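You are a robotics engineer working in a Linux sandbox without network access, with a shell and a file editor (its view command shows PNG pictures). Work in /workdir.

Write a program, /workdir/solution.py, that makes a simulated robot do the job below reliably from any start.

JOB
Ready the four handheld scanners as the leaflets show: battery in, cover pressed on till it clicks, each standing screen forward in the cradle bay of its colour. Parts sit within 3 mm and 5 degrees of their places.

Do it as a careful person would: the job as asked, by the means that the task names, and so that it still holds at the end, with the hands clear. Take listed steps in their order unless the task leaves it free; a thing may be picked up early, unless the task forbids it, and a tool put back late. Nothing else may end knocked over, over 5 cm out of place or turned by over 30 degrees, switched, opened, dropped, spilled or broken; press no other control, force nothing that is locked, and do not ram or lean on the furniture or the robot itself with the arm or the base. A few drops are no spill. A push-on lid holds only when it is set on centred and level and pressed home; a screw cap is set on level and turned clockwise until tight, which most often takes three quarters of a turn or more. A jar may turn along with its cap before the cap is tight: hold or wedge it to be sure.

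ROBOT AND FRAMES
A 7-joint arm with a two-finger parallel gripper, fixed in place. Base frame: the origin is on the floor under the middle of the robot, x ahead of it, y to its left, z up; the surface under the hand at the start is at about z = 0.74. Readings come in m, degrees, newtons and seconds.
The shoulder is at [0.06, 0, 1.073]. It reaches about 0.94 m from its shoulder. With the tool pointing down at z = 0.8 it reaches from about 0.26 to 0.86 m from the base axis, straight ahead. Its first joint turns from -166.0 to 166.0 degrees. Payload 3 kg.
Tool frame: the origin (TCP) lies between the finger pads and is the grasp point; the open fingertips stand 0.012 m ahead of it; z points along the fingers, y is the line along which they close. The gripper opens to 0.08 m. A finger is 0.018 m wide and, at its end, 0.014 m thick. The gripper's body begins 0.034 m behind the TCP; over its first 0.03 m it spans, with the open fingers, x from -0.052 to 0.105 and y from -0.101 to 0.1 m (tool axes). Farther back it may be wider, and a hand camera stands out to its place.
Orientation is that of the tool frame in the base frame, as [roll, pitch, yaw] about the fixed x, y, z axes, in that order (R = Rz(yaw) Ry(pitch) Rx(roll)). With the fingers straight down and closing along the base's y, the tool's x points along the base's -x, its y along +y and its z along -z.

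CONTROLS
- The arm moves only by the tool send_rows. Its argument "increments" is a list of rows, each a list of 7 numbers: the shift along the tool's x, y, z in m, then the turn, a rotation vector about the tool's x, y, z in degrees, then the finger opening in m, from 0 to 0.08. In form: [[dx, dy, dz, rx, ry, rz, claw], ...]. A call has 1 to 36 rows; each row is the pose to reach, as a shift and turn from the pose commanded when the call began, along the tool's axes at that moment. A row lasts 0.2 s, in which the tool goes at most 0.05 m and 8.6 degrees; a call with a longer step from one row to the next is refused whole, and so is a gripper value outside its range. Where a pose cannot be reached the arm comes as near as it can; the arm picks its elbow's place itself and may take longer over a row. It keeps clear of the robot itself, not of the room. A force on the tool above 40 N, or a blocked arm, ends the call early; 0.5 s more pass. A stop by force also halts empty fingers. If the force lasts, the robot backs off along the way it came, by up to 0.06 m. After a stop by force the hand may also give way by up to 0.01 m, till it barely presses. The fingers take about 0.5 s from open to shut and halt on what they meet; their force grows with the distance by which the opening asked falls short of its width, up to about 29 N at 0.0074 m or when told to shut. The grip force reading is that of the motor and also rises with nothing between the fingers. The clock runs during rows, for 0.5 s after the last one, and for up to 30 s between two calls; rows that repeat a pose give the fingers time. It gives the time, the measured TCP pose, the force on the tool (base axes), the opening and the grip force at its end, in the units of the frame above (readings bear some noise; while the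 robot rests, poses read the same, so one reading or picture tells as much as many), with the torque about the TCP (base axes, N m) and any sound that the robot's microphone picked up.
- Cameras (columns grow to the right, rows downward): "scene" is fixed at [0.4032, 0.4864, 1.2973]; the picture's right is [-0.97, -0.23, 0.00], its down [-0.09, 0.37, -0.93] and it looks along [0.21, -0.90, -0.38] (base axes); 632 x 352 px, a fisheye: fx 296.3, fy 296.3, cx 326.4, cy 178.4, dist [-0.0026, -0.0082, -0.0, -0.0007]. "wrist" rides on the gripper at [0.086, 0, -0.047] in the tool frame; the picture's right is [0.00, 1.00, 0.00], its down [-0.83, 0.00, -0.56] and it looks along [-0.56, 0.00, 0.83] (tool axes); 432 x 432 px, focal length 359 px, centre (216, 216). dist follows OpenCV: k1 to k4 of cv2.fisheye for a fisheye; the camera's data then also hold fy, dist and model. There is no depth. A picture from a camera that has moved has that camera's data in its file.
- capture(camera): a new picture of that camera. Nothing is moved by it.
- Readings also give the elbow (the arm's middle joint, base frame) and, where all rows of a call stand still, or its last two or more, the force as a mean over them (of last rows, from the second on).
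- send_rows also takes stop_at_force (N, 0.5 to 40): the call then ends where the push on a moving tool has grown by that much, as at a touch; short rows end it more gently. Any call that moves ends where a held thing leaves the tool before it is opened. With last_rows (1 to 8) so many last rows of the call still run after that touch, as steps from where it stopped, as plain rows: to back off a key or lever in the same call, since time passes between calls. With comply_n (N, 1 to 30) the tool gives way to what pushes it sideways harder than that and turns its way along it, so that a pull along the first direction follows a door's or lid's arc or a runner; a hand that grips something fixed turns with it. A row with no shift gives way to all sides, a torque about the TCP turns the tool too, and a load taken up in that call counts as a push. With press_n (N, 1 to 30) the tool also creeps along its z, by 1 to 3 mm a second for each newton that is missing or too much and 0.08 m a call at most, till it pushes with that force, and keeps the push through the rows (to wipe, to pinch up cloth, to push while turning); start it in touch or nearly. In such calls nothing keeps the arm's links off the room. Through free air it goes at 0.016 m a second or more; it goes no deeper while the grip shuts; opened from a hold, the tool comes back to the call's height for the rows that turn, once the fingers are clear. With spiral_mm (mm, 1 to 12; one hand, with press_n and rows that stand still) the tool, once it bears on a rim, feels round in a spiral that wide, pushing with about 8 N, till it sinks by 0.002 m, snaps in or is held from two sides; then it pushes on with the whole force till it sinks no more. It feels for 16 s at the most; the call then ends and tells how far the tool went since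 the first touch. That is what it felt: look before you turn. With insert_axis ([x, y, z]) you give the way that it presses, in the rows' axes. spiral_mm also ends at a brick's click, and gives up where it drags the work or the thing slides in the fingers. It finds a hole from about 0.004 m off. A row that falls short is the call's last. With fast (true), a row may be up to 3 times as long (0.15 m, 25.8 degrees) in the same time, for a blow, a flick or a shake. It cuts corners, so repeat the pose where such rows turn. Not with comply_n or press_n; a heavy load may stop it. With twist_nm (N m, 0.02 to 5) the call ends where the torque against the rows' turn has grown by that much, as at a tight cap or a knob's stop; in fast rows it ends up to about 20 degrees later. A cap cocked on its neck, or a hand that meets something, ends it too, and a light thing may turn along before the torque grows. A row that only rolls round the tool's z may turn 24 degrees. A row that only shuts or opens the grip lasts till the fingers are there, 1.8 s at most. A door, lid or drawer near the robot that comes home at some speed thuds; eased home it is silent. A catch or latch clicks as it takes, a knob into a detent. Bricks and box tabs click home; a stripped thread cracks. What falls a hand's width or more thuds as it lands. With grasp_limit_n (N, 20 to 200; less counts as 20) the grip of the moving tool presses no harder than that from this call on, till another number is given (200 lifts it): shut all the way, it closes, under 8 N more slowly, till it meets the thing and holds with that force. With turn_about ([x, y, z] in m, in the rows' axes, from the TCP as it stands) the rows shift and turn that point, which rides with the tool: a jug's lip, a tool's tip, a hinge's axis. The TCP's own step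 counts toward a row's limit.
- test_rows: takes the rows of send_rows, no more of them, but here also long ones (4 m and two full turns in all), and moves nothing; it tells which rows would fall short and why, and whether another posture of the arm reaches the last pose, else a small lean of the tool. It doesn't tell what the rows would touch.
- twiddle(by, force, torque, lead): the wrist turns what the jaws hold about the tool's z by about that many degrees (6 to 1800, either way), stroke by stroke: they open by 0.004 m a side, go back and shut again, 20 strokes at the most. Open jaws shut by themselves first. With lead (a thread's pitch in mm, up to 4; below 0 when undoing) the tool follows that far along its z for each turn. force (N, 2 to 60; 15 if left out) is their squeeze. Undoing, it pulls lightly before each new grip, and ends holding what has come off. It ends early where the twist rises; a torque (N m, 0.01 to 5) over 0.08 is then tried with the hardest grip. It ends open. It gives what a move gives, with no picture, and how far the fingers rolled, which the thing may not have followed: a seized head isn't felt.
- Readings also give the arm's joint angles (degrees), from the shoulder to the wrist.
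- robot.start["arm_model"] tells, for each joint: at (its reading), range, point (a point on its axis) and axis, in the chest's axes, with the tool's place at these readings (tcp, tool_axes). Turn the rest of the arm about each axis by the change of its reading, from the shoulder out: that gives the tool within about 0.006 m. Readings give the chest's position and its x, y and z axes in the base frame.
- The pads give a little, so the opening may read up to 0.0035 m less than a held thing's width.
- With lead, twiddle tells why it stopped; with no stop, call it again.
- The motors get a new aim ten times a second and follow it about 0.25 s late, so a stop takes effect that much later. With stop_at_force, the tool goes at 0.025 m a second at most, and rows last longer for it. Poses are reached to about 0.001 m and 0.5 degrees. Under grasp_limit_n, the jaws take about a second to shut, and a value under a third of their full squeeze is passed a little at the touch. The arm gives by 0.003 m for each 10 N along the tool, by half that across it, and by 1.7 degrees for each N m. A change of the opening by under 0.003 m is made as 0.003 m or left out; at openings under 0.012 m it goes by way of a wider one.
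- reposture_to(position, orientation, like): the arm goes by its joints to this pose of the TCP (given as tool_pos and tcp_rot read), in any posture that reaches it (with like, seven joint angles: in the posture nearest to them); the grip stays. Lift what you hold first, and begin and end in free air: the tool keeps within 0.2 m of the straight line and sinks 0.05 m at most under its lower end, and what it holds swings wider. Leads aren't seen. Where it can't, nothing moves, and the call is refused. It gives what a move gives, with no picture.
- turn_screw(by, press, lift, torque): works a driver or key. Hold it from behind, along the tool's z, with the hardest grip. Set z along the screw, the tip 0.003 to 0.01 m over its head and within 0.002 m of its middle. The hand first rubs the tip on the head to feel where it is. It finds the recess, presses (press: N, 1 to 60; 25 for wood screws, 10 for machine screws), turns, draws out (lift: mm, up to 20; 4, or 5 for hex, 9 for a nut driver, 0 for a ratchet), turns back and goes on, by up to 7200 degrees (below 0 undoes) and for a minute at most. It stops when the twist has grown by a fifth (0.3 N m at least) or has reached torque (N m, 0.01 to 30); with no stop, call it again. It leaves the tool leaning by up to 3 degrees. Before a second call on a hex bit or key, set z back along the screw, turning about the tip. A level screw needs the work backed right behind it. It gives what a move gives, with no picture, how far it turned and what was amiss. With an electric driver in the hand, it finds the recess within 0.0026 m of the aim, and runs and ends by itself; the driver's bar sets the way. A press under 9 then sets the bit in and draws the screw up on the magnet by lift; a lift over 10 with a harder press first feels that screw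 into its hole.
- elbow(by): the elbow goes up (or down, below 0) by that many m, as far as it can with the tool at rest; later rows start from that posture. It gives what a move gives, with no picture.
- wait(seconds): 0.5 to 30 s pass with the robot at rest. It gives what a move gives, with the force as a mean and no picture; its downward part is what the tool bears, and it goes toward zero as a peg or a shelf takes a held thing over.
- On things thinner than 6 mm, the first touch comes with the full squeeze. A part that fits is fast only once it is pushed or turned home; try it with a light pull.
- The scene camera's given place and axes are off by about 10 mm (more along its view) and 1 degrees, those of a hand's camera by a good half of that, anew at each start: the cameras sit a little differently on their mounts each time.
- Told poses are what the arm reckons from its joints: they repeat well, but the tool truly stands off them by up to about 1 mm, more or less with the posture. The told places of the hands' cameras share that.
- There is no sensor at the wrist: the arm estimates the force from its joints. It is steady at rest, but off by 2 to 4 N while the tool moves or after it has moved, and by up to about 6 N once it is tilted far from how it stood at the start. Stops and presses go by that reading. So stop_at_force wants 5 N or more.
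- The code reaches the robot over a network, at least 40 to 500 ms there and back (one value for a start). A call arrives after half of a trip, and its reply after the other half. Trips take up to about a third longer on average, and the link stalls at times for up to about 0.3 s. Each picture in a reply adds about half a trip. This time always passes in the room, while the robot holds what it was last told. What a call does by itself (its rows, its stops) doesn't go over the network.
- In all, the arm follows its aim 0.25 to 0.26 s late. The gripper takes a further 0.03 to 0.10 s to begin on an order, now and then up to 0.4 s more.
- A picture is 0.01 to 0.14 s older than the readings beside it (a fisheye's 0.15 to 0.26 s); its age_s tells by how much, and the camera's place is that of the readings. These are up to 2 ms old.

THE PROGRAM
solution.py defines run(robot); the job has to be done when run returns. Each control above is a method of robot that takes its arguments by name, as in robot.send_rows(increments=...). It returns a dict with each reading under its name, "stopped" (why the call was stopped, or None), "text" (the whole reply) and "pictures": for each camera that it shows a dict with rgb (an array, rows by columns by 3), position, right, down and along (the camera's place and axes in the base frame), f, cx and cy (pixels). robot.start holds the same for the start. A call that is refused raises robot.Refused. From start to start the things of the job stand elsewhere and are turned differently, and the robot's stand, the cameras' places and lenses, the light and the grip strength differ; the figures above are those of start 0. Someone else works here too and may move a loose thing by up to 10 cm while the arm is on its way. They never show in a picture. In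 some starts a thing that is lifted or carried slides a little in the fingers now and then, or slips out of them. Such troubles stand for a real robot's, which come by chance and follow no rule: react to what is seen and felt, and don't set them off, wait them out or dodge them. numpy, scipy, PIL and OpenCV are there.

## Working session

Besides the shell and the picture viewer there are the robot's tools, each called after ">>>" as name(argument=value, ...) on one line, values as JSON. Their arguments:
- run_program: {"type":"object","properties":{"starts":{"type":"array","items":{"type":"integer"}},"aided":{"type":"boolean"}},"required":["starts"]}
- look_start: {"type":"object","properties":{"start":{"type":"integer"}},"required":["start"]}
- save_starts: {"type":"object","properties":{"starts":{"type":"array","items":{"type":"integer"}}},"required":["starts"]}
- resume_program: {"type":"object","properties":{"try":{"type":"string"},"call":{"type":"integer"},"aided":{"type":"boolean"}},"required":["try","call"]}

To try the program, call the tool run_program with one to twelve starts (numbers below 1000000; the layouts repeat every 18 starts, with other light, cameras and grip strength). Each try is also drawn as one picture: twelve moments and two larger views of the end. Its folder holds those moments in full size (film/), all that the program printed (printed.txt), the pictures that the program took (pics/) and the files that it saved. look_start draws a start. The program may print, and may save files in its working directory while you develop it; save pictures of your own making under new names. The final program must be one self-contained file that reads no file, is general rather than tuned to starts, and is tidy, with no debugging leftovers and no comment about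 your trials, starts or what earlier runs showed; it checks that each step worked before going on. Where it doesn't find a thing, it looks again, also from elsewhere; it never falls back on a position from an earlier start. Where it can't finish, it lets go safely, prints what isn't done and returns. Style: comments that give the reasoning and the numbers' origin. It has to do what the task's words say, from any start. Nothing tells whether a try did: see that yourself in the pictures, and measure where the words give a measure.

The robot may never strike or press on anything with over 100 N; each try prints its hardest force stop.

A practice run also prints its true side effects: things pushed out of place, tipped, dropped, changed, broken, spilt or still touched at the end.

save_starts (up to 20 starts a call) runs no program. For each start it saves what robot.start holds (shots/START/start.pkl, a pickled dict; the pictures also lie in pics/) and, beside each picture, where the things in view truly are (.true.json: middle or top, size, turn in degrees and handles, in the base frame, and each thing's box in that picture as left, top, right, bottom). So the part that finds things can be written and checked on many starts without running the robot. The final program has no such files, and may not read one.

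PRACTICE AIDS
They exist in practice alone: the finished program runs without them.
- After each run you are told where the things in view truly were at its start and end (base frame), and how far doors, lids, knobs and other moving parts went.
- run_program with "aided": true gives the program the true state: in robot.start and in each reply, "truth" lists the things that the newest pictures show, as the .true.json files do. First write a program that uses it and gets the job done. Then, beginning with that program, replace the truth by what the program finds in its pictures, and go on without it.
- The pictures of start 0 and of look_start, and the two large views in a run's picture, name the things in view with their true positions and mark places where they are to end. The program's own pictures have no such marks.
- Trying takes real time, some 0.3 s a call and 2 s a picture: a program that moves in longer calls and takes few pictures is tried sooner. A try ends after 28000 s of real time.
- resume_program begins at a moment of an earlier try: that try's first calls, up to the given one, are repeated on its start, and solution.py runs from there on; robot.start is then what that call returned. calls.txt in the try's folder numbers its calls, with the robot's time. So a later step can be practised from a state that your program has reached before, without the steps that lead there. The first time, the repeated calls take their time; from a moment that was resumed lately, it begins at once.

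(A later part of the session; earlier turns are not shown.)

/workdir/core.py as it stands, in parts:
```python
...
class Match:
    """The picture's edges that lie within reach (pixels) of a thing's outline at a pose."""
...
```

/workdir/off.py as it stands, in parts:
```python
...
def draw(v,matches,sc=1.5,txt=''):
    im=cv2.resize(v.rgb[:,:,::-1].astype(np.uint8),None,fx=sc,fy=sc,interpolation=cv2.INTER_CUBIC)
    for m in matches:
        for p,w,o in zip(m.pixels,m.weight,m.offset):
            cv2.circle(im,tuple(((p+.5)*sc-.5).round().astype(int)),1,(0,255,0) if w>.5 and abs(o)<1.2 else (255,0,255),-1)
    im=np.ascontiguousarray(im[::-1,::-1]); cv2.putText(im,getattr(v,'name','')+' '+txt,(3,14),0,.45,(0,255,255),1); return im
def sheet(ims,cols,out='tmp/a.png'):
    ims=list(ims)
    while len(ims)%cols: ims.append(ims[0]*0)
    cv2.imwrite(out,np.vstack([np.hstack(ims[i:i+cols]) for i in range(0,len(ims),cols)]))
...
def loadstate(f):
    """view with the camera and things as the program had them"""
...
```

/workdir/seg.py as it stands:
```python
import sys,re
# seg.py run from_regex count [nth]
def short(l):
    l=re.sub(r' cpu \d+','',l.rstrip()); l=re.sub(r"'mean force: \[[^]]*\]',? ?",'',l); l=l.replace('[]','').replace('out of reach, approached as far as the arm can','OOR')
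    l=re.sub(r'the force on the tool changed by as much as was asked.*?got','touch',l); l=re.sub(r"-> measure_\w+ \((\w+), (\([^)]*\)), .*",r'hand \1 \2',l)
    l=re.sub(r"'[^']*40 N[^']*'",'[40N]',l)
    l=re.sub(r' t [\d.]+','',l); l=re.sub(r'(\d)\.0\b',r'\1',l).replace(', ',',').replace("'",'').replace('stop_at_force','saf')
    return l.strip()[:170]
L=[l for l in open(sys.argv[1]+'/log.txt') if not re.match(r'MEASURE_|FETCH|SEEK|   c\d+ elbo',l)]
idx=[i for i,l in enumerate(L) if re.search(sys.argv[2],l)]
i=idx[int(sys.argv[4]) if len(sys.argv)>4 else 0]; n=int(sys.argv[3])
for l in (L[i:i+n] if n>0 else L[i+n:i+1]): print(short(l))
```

>>> run_program(starts=[0,3,5,6,7,8,9,10], aided=true)

```text
start 0: the program ran to its end; ended at 11866 s after 5775 calls; force stops 1, the hardest at 40 N; side effects: none; picture: runs/022_start0/film.png
truly, at the start (base frame, m): yellow handheld scanner middle [0.513, 0.062, 0.752], turned -88.0 degrees; blue battery middle [0.507, 0.487, 0.748], turned -6.0 degrees; red handheld scanner middle [0.691, 0.319, 0.752], turned 150.0 degrees; blue battery middle [0.664, 0.45, 0.748], turned 92.0 degrees; green handheld scanner middle [0.628, -0.019, 0.752], turned 87.0 degrees; blue battery middle [0.47, 0.343, 0.748], turned 150.0 degrees; white handheld scanner middle [0.586, 0.15, 0.752], turned 84.0 degrees; blue battery middle [0.574, 0.396, 0.748], turned 175.0 degrees; black battery cover middle [0.429, -0.211, 0.746], turned 28.0 degrees; black battery cover middle [0.609, -0.221, 0.746], turned -104.0 degrees; black battery cover middle [0.557, -0.125, 0.746], turned -132.0 degrees; black battery cover middle [0.767, -0.279, 0.746], turned -38.0 degrees
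truly, at the end (base frame, m): yellow handheld scanner middle [0.78, 0.232, 0.831], turned 90.0 degrees; blue battery middle [0.625, -0.018, 0.764], turned -93.0 degrees; red handheld scanner middle [0.78, 0.144, 0.831], turned 90.0 degrees; blue battery middle [0.576, 0.151, 0.764], turned 83.0 degrees; green handheld scanner middle [0.629, -0.019, 0.752], turned 87.0 degrees; white handheld scanner middle [0.58, 0.15, 0.752], turned 83.0 degrees; black battery cover middle [0.523, -0.186, 0.773], turned -67.0 degrees; black battery cover middle [0.799, 0.144, 0.835], turned 90.0 degrees; black battery cover middle [0.799, 0.232, 0.835], turned 90.0 degrees; black battery cover middle [0.767, -0.279, 0.746], turned -38.0 degrees
Setback: the battery slipped out of the fingers.
Setback: the fingers did not get the cover.
Setback: the cover slipped out of the fingers.
Setback: there is no way to take the cover.
Setback: no cover can be reached.
Setback: no cover can be reached.
Setback: no cover can be reached.
Setback: no cover can be reached.
Setback: no cover can be reached.
Setback: no cover can be reached.
Setback: no cover can be reached.
Setback: no cover can be reached.
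Setback: no cover can be reached.
Setback: no cover can be reached.
Setback: no cover can be reached.
Setback: no cover can be reached.
Setback: no cover can be reached.
Setback: no cover can be reached.
Setback: no cover can be reached.
Setback: no cover can be reached.
Setback: the yellow scanner slipped out of the fingers.
Setback: the yellow scanner slipped out of the fingers.
Setback: the yellow scanner is not where it was put.
Setback: no cover can be reached.
Setback: no cover can be reached.
Setback: no cover can be reached.
Setback: no cover can be reached.
Setback: no cover can be reached.
Setback: no cover can be reached.
Setback: no cover can be reached.
Setback: no cover can be reached.
Setback: no cover can be reached.
Setback: no cover can be reached.
Setback: no cover can be reached.
Setback: no cover can be reached.
Setback: no cover can be reached.
Setback: no cover can be reached.
Setback: no cover can be reached.
Setback: no cover can be reached.
Not done: the green scanner (no cover, not in its bay).
Not done: the white scanner (no cover, not in its bay).

start 3: the program ran to its end; ended at 6895 s after 2842 calls; force stops 0; side effects: none; picture: runs/022_start3/film.png
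truly, at the start (base frame, m): yellow handheld scanner middle [0.468, -0.126, 0.752], turned -167.0 degrees; blue battery middle [0.728, 0.393, 0.748], turned -173.0 degrees; red handheld scanner middle [0.449, 0.383, 0.752], turned 112.0 degrees; blue battery middle [0.715, 0.524, 0.748], turned 150.0 degrees; green handheld scanner middle [0.636, 0.008, 0.752], turned 90.0 degrees; blue battery middle [0.513, 0.521, 0.748], turned 179.0 degrees; white handheld scanner middle [0.608, 0.127, 0.752], turned -2.0 degrees; blue battery middle [0.566, 0.336, 0.748], turned 1.0 degrees; black battery cover middle [0.679, -0.091, 0.746], turned 153.0 degrees; black battery cover middle [0.686, -0.288, 0.746], turned 13.0 degrees; black battery cover middle [0.503, 0.046, 0.746], turned 136.0 degrees; black battery cover middle [0.775, -0.167, 0.746], turned -91.0 degrees
truly, at the end (base frame, m): yellow handheld scanner middle [0.781, 0.282, 0.831], turned 90.0 degrees; red handheld scanner middle [0.78, 0.193, 0.831], turned 90.0 degrees; blue battery middle [0.609, 0.131, 0.764], turned 178.0 degrees; green handheld scanner middle [0.78, 0.105, 0.831], turned 90.0 degrees; white handheld scanner middle [0.608, 0.127, 0.752], turned -2.0 degrees; black battery cover middle [0.475, 0.279, 0.773], turned -101.0 degrees; black battery cover middle [0.799, 0.193, 0.835], turned 90.0 degrees; black battery cover middle [0.799, 0.282, 0.835], turned 90.0 degrees; black battery cover middle [0.798, 0.105, 0.835], turned -90.0 degrees
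Setback: the battery slipped out of the fingers.
Setback: the cover slipped out of the fingers.
Setback: no cover can be reached.
Setback: no cover can be reached.
Setback: no cover can be reached.
Setback: no cover can be reached.
Setback: no cover can be reached.
Setback: no cover can be reached.
Setback: no cover can be reached.
Setback: no cover can be reached.
Setback: the red scanner slipped out of the fingers.
Setback: the green scanner slipped out of the fingers.
Setback: no cover can be reached.
Setback: no cover can be reached.
Setback: no cover can be reached.
Setback: no cover can be reached.
Setback: no cover can be reached.
Setback: no cover can be reached.
Setback: no cover can be reached.
Setback: no cover can be reached.
Not done: the white scanner (no cover, not in its bay).

start 5: the program ran to its end; ended at 1309 s after 642 calls; force stops 0; side effects: none; picture: runs/022_start5/film.png
truly, at the start (base frame, m): yellow handheld scanner middle [0.416, 0.431, 0.752], turned 143.0 degrees; blue battery middle [0.251, 0.611, 0.748], turned 151.0 degrees; red handheld scanner middle [0.332, 0.577, 0.752], turned -52.0 degrees; blue battery middle [0.088, 0.685, 0.748], turned -177.0 degrees; green handheld scanner middle [0.62, 0.398, 0.752], turned -64.0 degrees; blue battery middle [0.216, 0.818, 0.748], turned 85.0 degrees; white handheld scanner middle [0.407, 0.54, 0.752], turned 135.0 degrees; blue battery middle [0.311, 0.706, 0.748], turned -34.0 degrees; black battery cover middle [0.713, 0.319, 0.746], turned 54.0 degrees; black battery cover middle [0.799, 0.245, 0.746], turned 133.0 degrees; black battery cover middle [0.805, 0.395, 0.746], turned -130.0 degrees; black battery cover middle [0.618, 0.129, 0.746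], turned -15.0 degrees
truly, at the end (base frame, m): yellow handheld scanner middle [0.459, 0.715, 0.831], turned 135.0 degrees; red handheld scanner middle [0.52, 0.653, 0.831], turned 135.0 degrees; green handheld scanner middle [0.583, 0.59, 0.831], turned 135.0 degrees; white handheld scanner middle [0.644, 0.529, 0.831], turned 135.0 degrees; black battery cover middle [0.472, 0.728, 0.835], turned -45.0 degrees
Setback: the battery slipped out of the fingers.
Setback: there is no way to take the battery.
Setback: no battery can be reached.
Setback: the battery slipped out of the fingers.
Setback: the cover slipped out of the fingers.
Setback: the red scanner slipped out of the fingers.
Setback: the green scanner slipped out of the fingers.
Setback: the white scanner slipped out of the fingers.

start 6: the program ran to its end; ended at 629 s after 362 calls; force stops 0; side effects: none; picture: runs/022_start6/film.png
truly, at the start (base frame, m): yellow handheld scanner middle [0.624, 0.066, 0.752], turned 91.0 degrees; blue battery middle [0.498, 0.069, 0.748], turned 159.0 degrees; red handheld scanner middle [0.464, 0.287, 0.752], turned 95.0 degrees; blue battery middle [0.475, 0.199, 0.748], turned 71.0 degrees; green handheld scanner middle [0.611, -0.026, 0.752], turned 76.0 degrees; blue battery middle [0.572, 0.376, 0.748], turned -42.0 degrees; white handheld scanner middle [0.633, 0.167, 0.752], turned 91.0 degrees; blue battery middle [0.532, 0.473, 0.748], turned -174.0 degrees; black battery cover middle [0.512, -0.188, 0.746], turned -56.0 degrees; black battery cover middle [0.606, -0.15, 0.746], turned 3.0 degrees; black battery cover middle [0.693, -0.349, 0.746], turned 166.0 degrees; black battery cover middle [0.693, -0.153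, 0.746], turned 155.0 degrees
truly, at the end (base frame, m): yellow handheld scanner middle [0.78, 0.231, 0.831], turned 90.0 degrees; red handheld scanner middle [0.78, 0.143, 0.831], turned 90.0 degrees; green handheld scanner middle [0.779, 0.056, 0.831], turned 90.0 degrees; white handheld scanner middle [0.781, -0.032, 0.831], turned 90.0 degrees; black battery cover middle [0.798, 0.231, 0.835], turned -90.0 degrees
Setback: the battery slipped out of the fingers.
Setback: the cover slipped out of the fingers.
Setback: the yellow scanner slipped out of the fingers.
Setback: the green scanner slipped out of the fingers.

start 7: the program ran to its end; ended at 734 s after 425 calls; force stops 0; side effects: none; picture: runs/022_start7/film.png
truly, at the start (base frame, m): yellow handheld scanner middle [0.441, 0.359, 0.752], turned -44.0 degrees; blue battery middle [0.269, 0.739, 0.748], turned -52.0 degrees; red handheld scanner middle [0.321, 0.598, 0.752], turned -155.0 degrees; blue battery middle [0.164, 0.683, 0.748], turned -150.0 degrees; green handheld scanner middle [0.567, 0.38, 0.752], turned 135.0 degrees; blue battery middle [0.271, 0.501, 0.748], turned 39.0 degrees; white handheld scanner middle [0.386, 0.435, 0.752], turned 141.0 degrees; blue battery middle [0.24, 0.815, 0.748], turned 62.0 degrees; black battery cover middle [0.574, 0.251, 0.746], turned -14.0 degrees; black battery cover middle [0.495, 0.16, 0.746], turned 133.0 degrees; black battery cover middle [0.747, 0.381, 0.746], turned -14.0 degrees; black battery cover middle [0.834, 0.289, 0.746], turned 59.0 degrees
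truly, at the end (base frame, m): yellow handheld scanner middle [0.494, 0.68, 0.831], turned 135.0 degrees; red handheld scanner middle [0.556, 0.619, 0.831], turned 135.0 degrees; green handheld scanner middle [0.618, 0.556, 0.831], turned 135.0 degrees; white handheld scanner middle [0.68, 0.493, 0.831], turned 135.0 degrees
Setback: the battery slipped out of the fingers.
Setback: the cover slipped out of the fingers.
Setback: the yellow scanner slipped out of the fingers.
Setback: the yellow scanner slipped out of the fingers.

start 8: the program ran to its end; ended at 605 s after 353 calls; force stops 0; side effects: none; picture: runs/022_start8/film.png
truly, at the start (base frame, m): yellow handheld scanner middle [0.534, 0.12, 0.752], turned 121.0 degrees; blue battery middle [0.572, 0.323, 0.748], turned 152.0 degrees; red handheld scanner middle [0.62, 0.232, 0.752], turned 90.0 degrees; blue battery middle [0.43, 0.246, 0.748], turned -127.0 degrees; green handheld scanner middle [0.626, -0.023, 0.752], turned 82.0 degrees; blue battery middle [0.504, 0.476, 0.748], turned -88.0 degrees; white handheld scanner middle [0.707, 0.327, 0.752], turned 98.0 degrees; blue battery middle [0.598, 0.419, 0.748], turned -161.0 degrees; black battery cover middle [0.518, -0.142, 0.746], turned 11.0 degrees; black battery cover middle [0.528, -0.238, 0.746], turned -18.0 degrees; black battery cover middle [0.639, -0.114, 0.746], turned -81.0 degrees; black battery cover middle [0.696, -0.215, 0.746], turned 9.0 degrees
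truly, at the end (base frame, m): yellow handheld scanner middle [0.78, 0.232, 0.831], turned 90.0 degrees; red handheld scanner middle [0.78, 0.143, 0.831], turned 90.0 degrees; green handheld scanner middle [0.78, 0.055, 0.831], turned 90.0 degrees; white handheld scanner middle [0.781, -0.033, 0.831], turned 90.0 degrees; black battery cover middle [0.798, 0.232, 0.835], turned -90.0 degrees; black battery cover middle [0.799, -0.033, 0.835], turned 90.0 degrees
Setback: the battery slipped out of the fingers.
Setback: the cover slipped out of the fingers.
Setback: the red scanner slipped out of the fingers.
Setback: the red scanner slipped out of the fingers.

start 9: the program ran to its end; ended at 607 s after 339 calls; force stops 0; side effects: none; picture: runs/022_start9/film.png
truly, at the start (base frame, m): yellow handheld scanner middle [0.616, 0.34, 0.752], turned 151.0 degrees; blue battery middle [0.41, 0.346, 0.748], turned 27.0 degrees; red handheld scanner middle [0.535, 0.206, 0.752], turned -85.0 degrees; blue battery middle [0.689, 0.192, 0.748], turned -147.0 degrees; green handheld scanner middle [0.499, -0.084, 0.752], turned -152.0 degrees; blue battery middle [0.743, 0.522, 0.748], turned 7.0 degrees; white handheld scanner middle [0.634, 0.047, 0.752], turned 95.0 degrees; blue battery middle [0.772, 0.311, 0.748], turned 143.0 degrees; black battery cover middle [0.615, -0.331, 0.746], turned 160.0 degrees; black battery cover middle [0.511, -0.332, 0.746], turned -171.0 degrees; black battery cover middle [0.704, -0.213, 0.746], turned -36.0 degrees; black battery cover middle [0.721, -0.378, 0.746], turned -143.0 degrees
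truly, at the end (base frame, m): yellow handheld scanner middle [0.779, 0.181, 0.831], turned 90.0 degrees; red handheld scanner middle [0.781, 0.093, 0.831], turned 90.0 degrees; green handheld scanner middle [0.78, 0.005, 0.831], turned 90.0 degrees; white handheld scanner middle [0.78, -0.083, 0.831], turned 90.0 degrees; black battery cover middle [0.798, 0.181, 0.835], turned 90.0 degrees
Setback: the battery slipped out of the fingers.
Setback: the cover slipped out of the fingers.
Setback: the yellow scanner slipped out of the fingers.

start 10: the program ran to its end; ended at 832 s after 432 calls; force stops 0; side effects: none; picture: runs/022_start10/film.png
truly, at the start (base frame, m): yellow handheld scanner middle [0.633, 0.006, 0.752], turned 79.0 degrees; blue battery middle [0.681, 0.33, 0.748], turned 87.0 degrees; red handheld scanner middle [0.566, 0.238, 0.752], turned -24.0 degrees; blue battery middle [0.786, 0.394, 0.748], turned -33.0 degrees; green handheld scanner middle [0.685, -0.295, 0.752], turned 0.0 degrees; blue battery middle [0.448, 0.329, 0.748], turned -119.0 degrees; white handheld scanner middle [0.551, 0.106, 0.752], turned -88.0 degrees; blue battery middle [0.644, 0.486, 0.748], turned 85.0 degrees; black battery cover middle [0.479, -0.024, 0.746], turned -79.0 degrees; black battery cover middle [0.6, -0.344, 0.746], turned 145.0 degrees; black battery cover middle [0.788, -0.252, 0.746], turned -137.0 degrees; black battery cover middle [0.482, -0.11, 0.746], turned -11.0 degrees
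truly, at the end (base frame, m): yellow handheld scanner middle [0.78, 0.181, 0.831], turned 90.0 degrees; red handheld scanner middle [0.78, 0.093, 0.831], turned 90.0 degrees; green handheld scanner middle [0.781, 0.006, 0.831], turned 90.0 degrees; white handheld scanner middle [0.78, -0.082, 0.831], turned 90.0 degrees; black battery cover middle [0.799, 0.181, 0.835], turned -90.0 degrees
Setback: the battery is no longer where it was.
Setback: the battery is no longer where it was.
Setback: the battery slipped out of the fingers.
Setback: the cover slipped out of the fingers.
Setback: the cover is no longer where it was.
Setback: the yellow scanner slipped out of the fingers.
Setback: the red scanner slipped out of the fingers.
```

```bash
cd /workdir; python3 seg.py runs/022_start3 'SHIFT cover' 75 | grep -v 'fit contradicted [a-z]* scanner\|^SET_DOWN' | cut -c1-150
```

```text
SHIFT cover
REACH_FOR cover
c213 send 12  [635.5,281.9,834.5] F [-0.1,0.3,-1.1] o 0.0798 0.1 q [30,34,-5,106,4,40,-14]
LOOK v060 c214
c215 send 2  [635.5,281.8,834.6] F [-0.3,0.4,-0.9] o 0.0798 0.1 q [30,34,-5,106,4,40,-14]
c216 send 17 {saf: 7} [635.2,282.4,755.4] F [0.2,0.9,1.3] o 0.0798 0 q [30,44,-4,104,5,32,-14]
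-> lower [-0.2,0.1,0.6] [-0.24,0.2]
-> reach_for ([0.641,26.133,0.755,11.304,0],(0.08),(0.066))
c217 send 2  [635.1,282.3,755.3] F [0.2,0.9,1.3] o 0.0658 24.7 q [30,44,-4,104,5,32,-14]
c218 send 4  [634.6,282.1,813.5] F [0,0.1,0.5] o 0.0658 25.3 q [30,37,-4,106,4,37,-14]
c219 send 9  [486,172.7,812.6] F [-0.1,0.8,0.4] o 0.0658 24.8 q [20,16,2,145,-1,19,-44]
LOOK v061 c220
c221 send 13 {saf: 7} [487.3,172.6,755.3] F [-1.2,-0.6,2.4] o 0.0658 24.9 q [20,26,1,142,-2,12,-44] ["stopped in row 13: touch"]
-> lower [0.8,0.3,2.5] [-0.1,0.3]
c222 send 2  [487.2,172.5,755.2] F [-1,-0.6,1.4] o 0.0777 0.1 q [20,26,1,142,-2,12,-44]
c223 send 4  [486.8,171.8,834.9] F [0.1,0.8,-2.7] o 0.0777 0 q [19,12,3,145,-1,23,-44]
LOOK v062 c224
REACH_FOR cover
c225 send 17  [443,190.9,832.9] F [-0.2,-0.3,-0.2] o 0.0777 0.2 q [96,21,-60,158,3,2,59]
LOOK v063 c226
c227 send 2  [443.9,191.2,832.4] F [-0.9,-0.5,-0.5] o 0.0597 0.1 q [95,21,-59,157,3,2,59]
c228 send 18 {saf: 7} [468.3,180.5,756.6] F [-0.4,0.2,0.5] o 0.0597 0.1 q [66,33,-33,150,3,-8,59]
-> lower [-0.6,-0,-0.6] [-0.01,0.1]
-> reach_for ([0.447,23.821,0.757,-46.878,20],(0.06),(0.046))
c229 send 2  [468.3,180.5,756.6] F [-0.5,0.2,0.6] o 0.0457 24.9 q [66,33,-33,150,3,-8,59]
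c230 send 4  [468.4,180.6,814.2] F [0.3,0.5,-1.2] o 0.0457 24.7 q [80,24,-48,154,3,-1,56]
c231 send 19  [484,277,853] F [-3.6,1.9,-1.2] o 0.0457 24.9 q [34,51,-19,86,40,114,15]
LOOK v064 c232
c233 send 14 {saf: 7} [484.4,278.2,793.9] F [-4.7,0.8,4.8] o 0.0457 24.8 q [34,58,-18,82,41,112,14]
-> lower [-0.3,0.6,1.6] [0.09,-0.2]
c234 send 2  [484.6,278.3,793.8] F [-2.9,1.4,-1.6] o 0.0578 0 q [34,58,-18,82,41,112,14]
c235 send 4  [558.2,264,821.1] F [-3.9,3.3,-2.2] o 0.0578 0 q [26,68,-16,57,41,123,20]
LOOK v065 c236
REACH_FOR cover
c237 send 24  [492.7,277.3,877] F [0.6,-0.4,0.2] o 0.0798 0.1 q [63,14,-29,135,13,33,-35]
c238 send 6  [473.8,280.2,887.7] F [0.9,0.5,-0.8] o 0.0798 0.1 q [61,10,-26,137,9,33,-51]
LOOK v066 c239
c240 send 2  [475,281.2,887.6] F [0.2,-0.3,-1.2] o 0.0272 0.1 q [61,11,-26,137,9,34,-51]
c241 send 17 {saf: 7} [475.1,281.2,807.8] F [0.1,-0.2,1.5] o 0.0272 0 q [57,23,-21,136,20,24,-59]
-> lower [0.2,0,-0] [-0.3,0.1]
-> reach_for ([0.501,34.125,0.808,44.974,0],(0.027),(0.013))
c242 send 2  [475.1,281.3,807.9] F [0.1,-0.2,1.6] o 0.012 24.9 q [57,23,-21,136,20,24,-59]
c243 send 4  [475.2,280.9,865.8] F [-0.8,0.5,-0.9] o 0.012 24.5 q [60,14,-25,137,12,31,-53]
c245 send 4  [474.6,279.8,866.3] F [-0.4,0.7,-1.3] o 0.012 24.8 q [60,14,-25,137,12,31,-53]
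LOOK v067 c246
c247 send 14 {saf: 7} [474.4,279.9,807.8] F [0.8,0.6,1.6] o 0.012 25 q [56,22,-20,136,19,24,-58] ["stopped in row 14: touch"]
-> lower [-0.1,0.3,2] [-0.2,0.1]
c248 send 2  [474.4,279.9,807.8] F [0.7,0.7,1.2] o 0.025 0 q [56,22,-20,136,19,24,-58]
c249 send 4  [474.6,279.7,887.4] F [-0.8,-0.1,-1.3] o 0.025 0.1 q [60,10,-25,137,8,33,-51]
LOOK v068 c250
REACH_FOR cover
c252 send 4  [475.2,280.9,888.3] F [-1.4,-0.1,-1.5] o 0.08 0.1 q [60,10,-25,137,8,34,-51]
LOOK v069 c253
c254 send 2  [474.4,279.1,888.1] F [-0.7,0.5,-2.2] o 0.027 0.1 q [59,10,-25,137,8,33,-51]
c255 send 18 {saf: 7} [474.8,278.9,807.8] F [0.1,1.7,-0.8] o 0.027 0.1 q [56,22,-20,136,19,24,-59]
-> lower [-0,-0.5,-0] [-0.09,0.1]
-> reach_for ([0.5,33.96,0.808,45.033,0],(0.027),(0.013))
c256 send 2  [474.8,278.9,807.7] F [0.2,1.7,-0.7] o 0.012 25 q [56,22,-20,136,19,24,-59]
c257 send 4  [475,278.6,865.9] F [-0.3,1.5,-1.7] o 0.012 24.8 q [59,14,-24,137,11,30,-53]
c259 send 4  [474.9,279.5,865.6] F [-0.7,1.4,-0.9] o 0.012 24.5 q [59,14,-24,137,11,30,-53]
LOOK v070 c260
c261 send 13 {saf: 7} [474.6,279.4,807.6] F [-0.6,1.7,1.3] o 0.012 25.1 q [55,22,-19,136,18,24,-58] ["stopped in row 13: touch"]
-> lower [0.1,-0.2,1.8] [-0.1,0.1]
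c262 send 2  [474.6,279.4,807.6] F [-0.6,1.7,1.4] o 0.025 0 q [55,22,-19,136,18,24,-58]
c263 send 4  [474.5,279.5,887.9] F [-0.2,1.1,-1.6] o 0.025 0 q [58,10,-24,137,8,33,-50]
LOOK v071 c264
```

```bash
cd /workdir && python3 seg.py runs/022_start0 '40 N' -14 | cut -c1-160; python3 seg.py runs/022_start0 '40 N' 8 | cut -c1-160; echo; python3 seg.py runs/022_start0 'did not get the cover' -8 | cut -c1-150; echo; python3 seg.py runs/022_start0 'not where it was put' -22 | cut -c1-150
```

```text
SHIFT red scanner
REACH_FOR red scanner
SET_DOWN
c2912 send 22  [694.1,320.9,843.9] F [1.3,2,0.2] o 0.0801 0.1 q [20,45,9,87,-8,49,-29]
LOOK v636 c2913
c2914 send 2  [694,320.9,843.8] F [1.4,2,0.3] o 0.0691 0 q [20,45,9,87,-8,49,-29]
c2915 send 17 {saf: 7} [694.1,321.2,764.3] F [-0.9,0.6,-1] o 0.0691 0.1 q [20,53,8,84,-9,43,-28]
-> lower [0.6,0.1,0.2] [-0.1,0]
-> reach_for ([0.71,26.876,0.764,33.521,0],(0.0694),(0.0554))
c2916 send 2  [694,321.3,764.3] F [0.2,1.4,-0.5] o 0.0559 28.9 q [20,53,8,84,-9,43,-28]
c2917 send 4  [693.9,320.8,821.7] F [0.9,1.1,-2.3] o 0.0559 28.6 q [20,47,9,87,-8,47,-29]
SET_DOWN
c2918 send 9  [507.8,301.6,821.7] F [0.3,0,-1.7] o 0.0559 28.9 q [18,24,15,129,-12,28,-36]
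LOOK v637 c2919
c2920 send 13 {saf: 7} [507.5,302.1,764.3] F [0.2,0.6,-2.7] o 0.0559 28.7 q [22,32,10,127,-14,22,-35] [[40N],[40N]]
c2920 send 13 {saf: 7} [507.5,302.1,764.3] F [0.2,0.6,-2.7] o 0.0559 28.7 q [22,32,10,127,-14,22,-35] [[40N],[40N]]
-> lower [-0.2,0.1,2.2] [-0.1,0.1]
c2921 send 2  [507.7,302.1,764.3] F [0.3,0.8,-0.2] o 0.0678 0 q [22,32,10,127,-14,22,-35] [[40N]]
c2922 send 4  [507.6,301.5,844.5] F [0.5,0.7,-0.1] o 0.0678 0 q [19,21,14,129,-10,31,-38] [[40N]]
LOOK v638 c2923
DOCK yellow scanner
SET_DOWN
RAISE_UP yellow scanner

c134 send 16  [430.6,-209.6,835.2] F [-1.4,0.7,-0.5] o 0.0801 0 q [6,10,-32,151,15,21,22]
LOOK v041 c135
c136 send 2  [429.8,-209.7,836.3] F [-1,1.4,0.6] o 0.0601 0.1 q [6,10,-33,151,15,21,22]
c137 send 18 {saf: 7} [429.7,-210.5,756.1] F [-1.8,2.8,0.4] o 0.0601 0 q [-6,25,-17,146,36,12,6]
-> lower [0.3,-0.2,-0] [0.15,-0.1]
-> reach_for ([0.425,-29.65,0.756,-32.596,0],(0.06),(0.046))
c138 send 2  [429.6,-210.5,756.1] F [-1.8,2.9,0.4] o 0 22 q [-6,25,-17,146,36,12,6]
c139 send 2  [429.6,-210.3,756] F [-1.8,2.1,-0.9] o 0.0596 0.1 q [-6,25,-16,146,37,12,5]
!! SETBACK the fingers did not get the cover

c2981 send 4  [425.4,403.9,863.5] F [1.3,1.4,-2.3] o 0.0359 0.1 q [29,19,18,128,-11,34,-150] [[40N]]
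LOOK v652 c2982
REACH_FOR yellow scanner
SET_DOWN
c2983 send 24  [318.7,353.7,863.9] F [1.1,0.5,-0.6] o 0.0796 0 q [99,7,-47,159,-18,-2,32] [[40N]]
c2984 send 5  [311.5,349.1,864.5] F [1.8,1.2,-1.3] o 0.0796 0 q [124,10,-72,159,-31,0,59] [[40N]]
LOOK v653 c2985
c2986 send 2  [310.2,348,864.7] F [1.1,0.8,-1.4] o 0.0385 0 q [126,10,-73,159,-31,0,60] [[40N]]
c2987 send 18 {saf: 7} [334.2,360.1,789.3] F [1.4,0.6,0.7] o 0.0385 0 q [90,26,-38,152,-26,-12,58] [[40N]]
-> lower [-0.4,-0.1,0.4] [0.09,-0]
-> reach_for ([0.453,52.684,0.789,-26.969,20],(0.038),(0.024))
c2988 send 2  [334.2,360,788.9] F [1.4,0,1] o 0.024 28.8 q [90,27,-38,152,-26,-13,58] [[40N]]
c2989 send 4  [333.3,359.6,846.7] F [1.3,2,-2.5] o 0.024 29 q [100,14,-49,155,-27,-2,55] [[40N]]
SET_DOWN
c2990 send 21  [400.9,385,926.7] F [0.9,2.7,-0.8] o 0.024 28.7 q [164,-86,-100,87,-20,110,71] [[40N]]
LOOK v654 c2991
c2992 send 14 {saf: 7} [401.1,384.6,867.6] F [0.3,0.9,1.6] o 0.024 29.2 q [164,-98,-96,84,-32,112,74] [[40N],"stopped in row 14: touch"]
-> lower [0.2,-0.1,1.2] [0.1,-0.1]
c2993 send 2  [401.1,384.6,867.6] F [0.3,1,1.2] o 0.0359 0 q [164,-98,-96,84,-32,112,73] [[40N]]
c2994 send 4  [405.4,383.5,869.8] F [-0.3,1.4,1.2] o 0.0359 0 q [164,-98,-96,84,-32,112,74] [OOR: row 1 (row 1: joint 1,2 at its end (1 is at the shou
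LOOK v655 c2995
fit contradicted yellow scanner q 0.48 seen 0.71 d ([0.7,-0.2,0.4],[0,-0,-0]) (T,yellow ha,[1.3,0.2,2.1],-175,90)
!! SETBACK the yellow scanner is not where it was put
```

```bash
cd /workdir && python3 seg.py runs/022_start5 'no way to take' -8 | cut -c1-150; python3 seg.py runs/022_start5 'no way to take' 400 | grep 'reach_for\|SHIFT\|SETBACK\|FIT\|HELD' | head -36 | cut -c1-150
```

```text
c128 send 2  [185.5,503.4,783.1] F [-2.3,-0.4,-0.7] o 0.0704 0.1 q [100,61,-16,79,-20,103,-28]
c129 send 4  [148.3,569.7,810.6] F [-0.1,-0.6,-1.8] o 0.0704 0 q [100,74,-15,49,-19,120,-32]
LOOK v045 c130
REACH_FOR battery
SET_DOWN
c131 send 24  [187.5,499.4,842.2] F [-0.4,0,0.2] o 0.08 0 q [94,18,-17,134,12,28,18]
c132 send 6  [195.6,478.3,841.8] F [0.3,-1.4,1.1] o 0.08 0.2 q [99,17,-24,138,14,27,35]
LOOK v046 c133
!! SETBACK there is no way to take the battery
!! SETBACK there is no way to take the battery
FIT green scanner battery
SHIFT battery
-> reach_for ([0.486,75.525,0.765,-46.793,20],(0.052),(0.038))
?? HELD battery truly off by [0.8,-0.4,2.7] tilt 86 vs 90
-> reach_for ([0.496,82.331,0.797,44.877,0],(0.031),(0.017))
-> reach_for ([0.5,82.03,0.797,44.734,0],(0.031),(0.017))
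-> reach_for ([0.501,82.035,0.797,44.598,0],(0.031),(0.017))
SHIFT battery
-> reach_for ([0.501,81.911,0.797,45.226,0],(0.031),(0.017))
-> reach_for ([0.501,81.98,0.797,45.09,0],(0.031),(0.017))
-> reach_for ([0.5,82.086,0.797,44.848,0],(0.031),(0.017))
-> reach_for ([0.5,81.991,0.797,45.08,0],(0.031),(0.017))
SHIFT battery
-> reach_for ([0.5,82.003,0.797,44.942,0],(0.031),(0.017))
-> reach_for ([0.5,82.07,0.797,44.885,0],(0.031),(0.017))
-> reach_for ([0.5,82.024,0.797,45.028,0],(0.031),(0.017))
-> reach_for ([0.5,82.068,0.797,44.961,0],(0.031),(0.017))
!! SETBACK no battery can be reached
FIT green scanner battery
SHIFT battery
-> reach_for ([0.5,82.034,0.797,44.9,0],(0.031),(0.017))
-> reach_for ([0.499,81.965,0.797,44.969,0],(0.031),(0.017))
!! SETBACK the battery slipped out of the fingers
FIT green scanner battery
SHIFT battery
-> reach_for ([0.537,85.399,0.777,127.293,0],(0.07200000000000001),(0.058))
-> reach_for ([0.54,85.94,0.786,-36.826,20],(0.07200000000000001),(0.058))
-> reach_for ([0.499,86.02,0.762,44.992,0],(0.052),(0.038))
FIT white scanner battery
SHIFT battery
-> reach_for ([0.832,79.159,0.758,5.487,18],(0.07200000000000001),(0.058))
-> reach_for ([0.54,77.873,0.762,90.218,0],(0.052),(0.038))
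FIT yellow scanner cover
```

```bash
cd /workdir && grep -m2 '40 N' runs/022_start0/log.txt | cut -c1-700; python3 - <<'E'
from off import *
ims=[]
for r,n in ((0,636),(0,637),(0,638),(0,652),(0,653),(0,655)):
    v,b=loadstate('runs/022_start%d/v%03d.pkl'%(r,n))
    ms=[Match(v,t,t.pose,2.5) for t in b.parts+b.scanners if not t.lost and t.name!=v.heldname]
    ims.append(draw(v,ms,1))
sheet(ims,3)
E
grep -n "INJECT drop yellow" -A40 runs/022_start0/log.txt | grep 'INJECT\|reach_for\|fit contradicted yellow' | cut -c1-170
```

```text
   c2920 send 13 {'stop_at_force': 7} t 6026.9 [507.5, 302.1, 764.3] F [0.2, 0.6, -2.7] o 0.0559 28.7 q [22, 32, 10, 127, -14, 22, -35] ['stops so far: 1, the hardest at 40 N', 'stopped in row 13: the force on the tool passed its limit at 40 N (the readings are from after the stop); the commanded pose is now the measured one']
   c2921 send 2  t 6028.0 [507.7, 302.1, 764.3] F [0.3, 0.8, -0.2] o 0.0678 0.0 q [22, 32, 10, 127, -14, 22, -35] ['stops so far: 1, the hardest at 40 N']
4454:!! INJECT drop yellow scanner 19 of 30
4478-    fit contradicted yellow scanner q 0.66 seen 1.00 d ([-0.0, 0.4, -0.1], [-0.0, -0.1, -0.0]) ('T', 'yellow ha', [1.3, 0.2, 1.7], 173.0, 90)
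4491-  -> reach_for ([0.635, 12.725, 0.784, 71.919, 0.0], (0.038), (0.024))
4495:!! INJECT drop yellow scanner 10 of 13
4531-  -> reach_for ([0.656, 17.98, 0.784, 129.437, 0.0], (0.038), (0.024))
```

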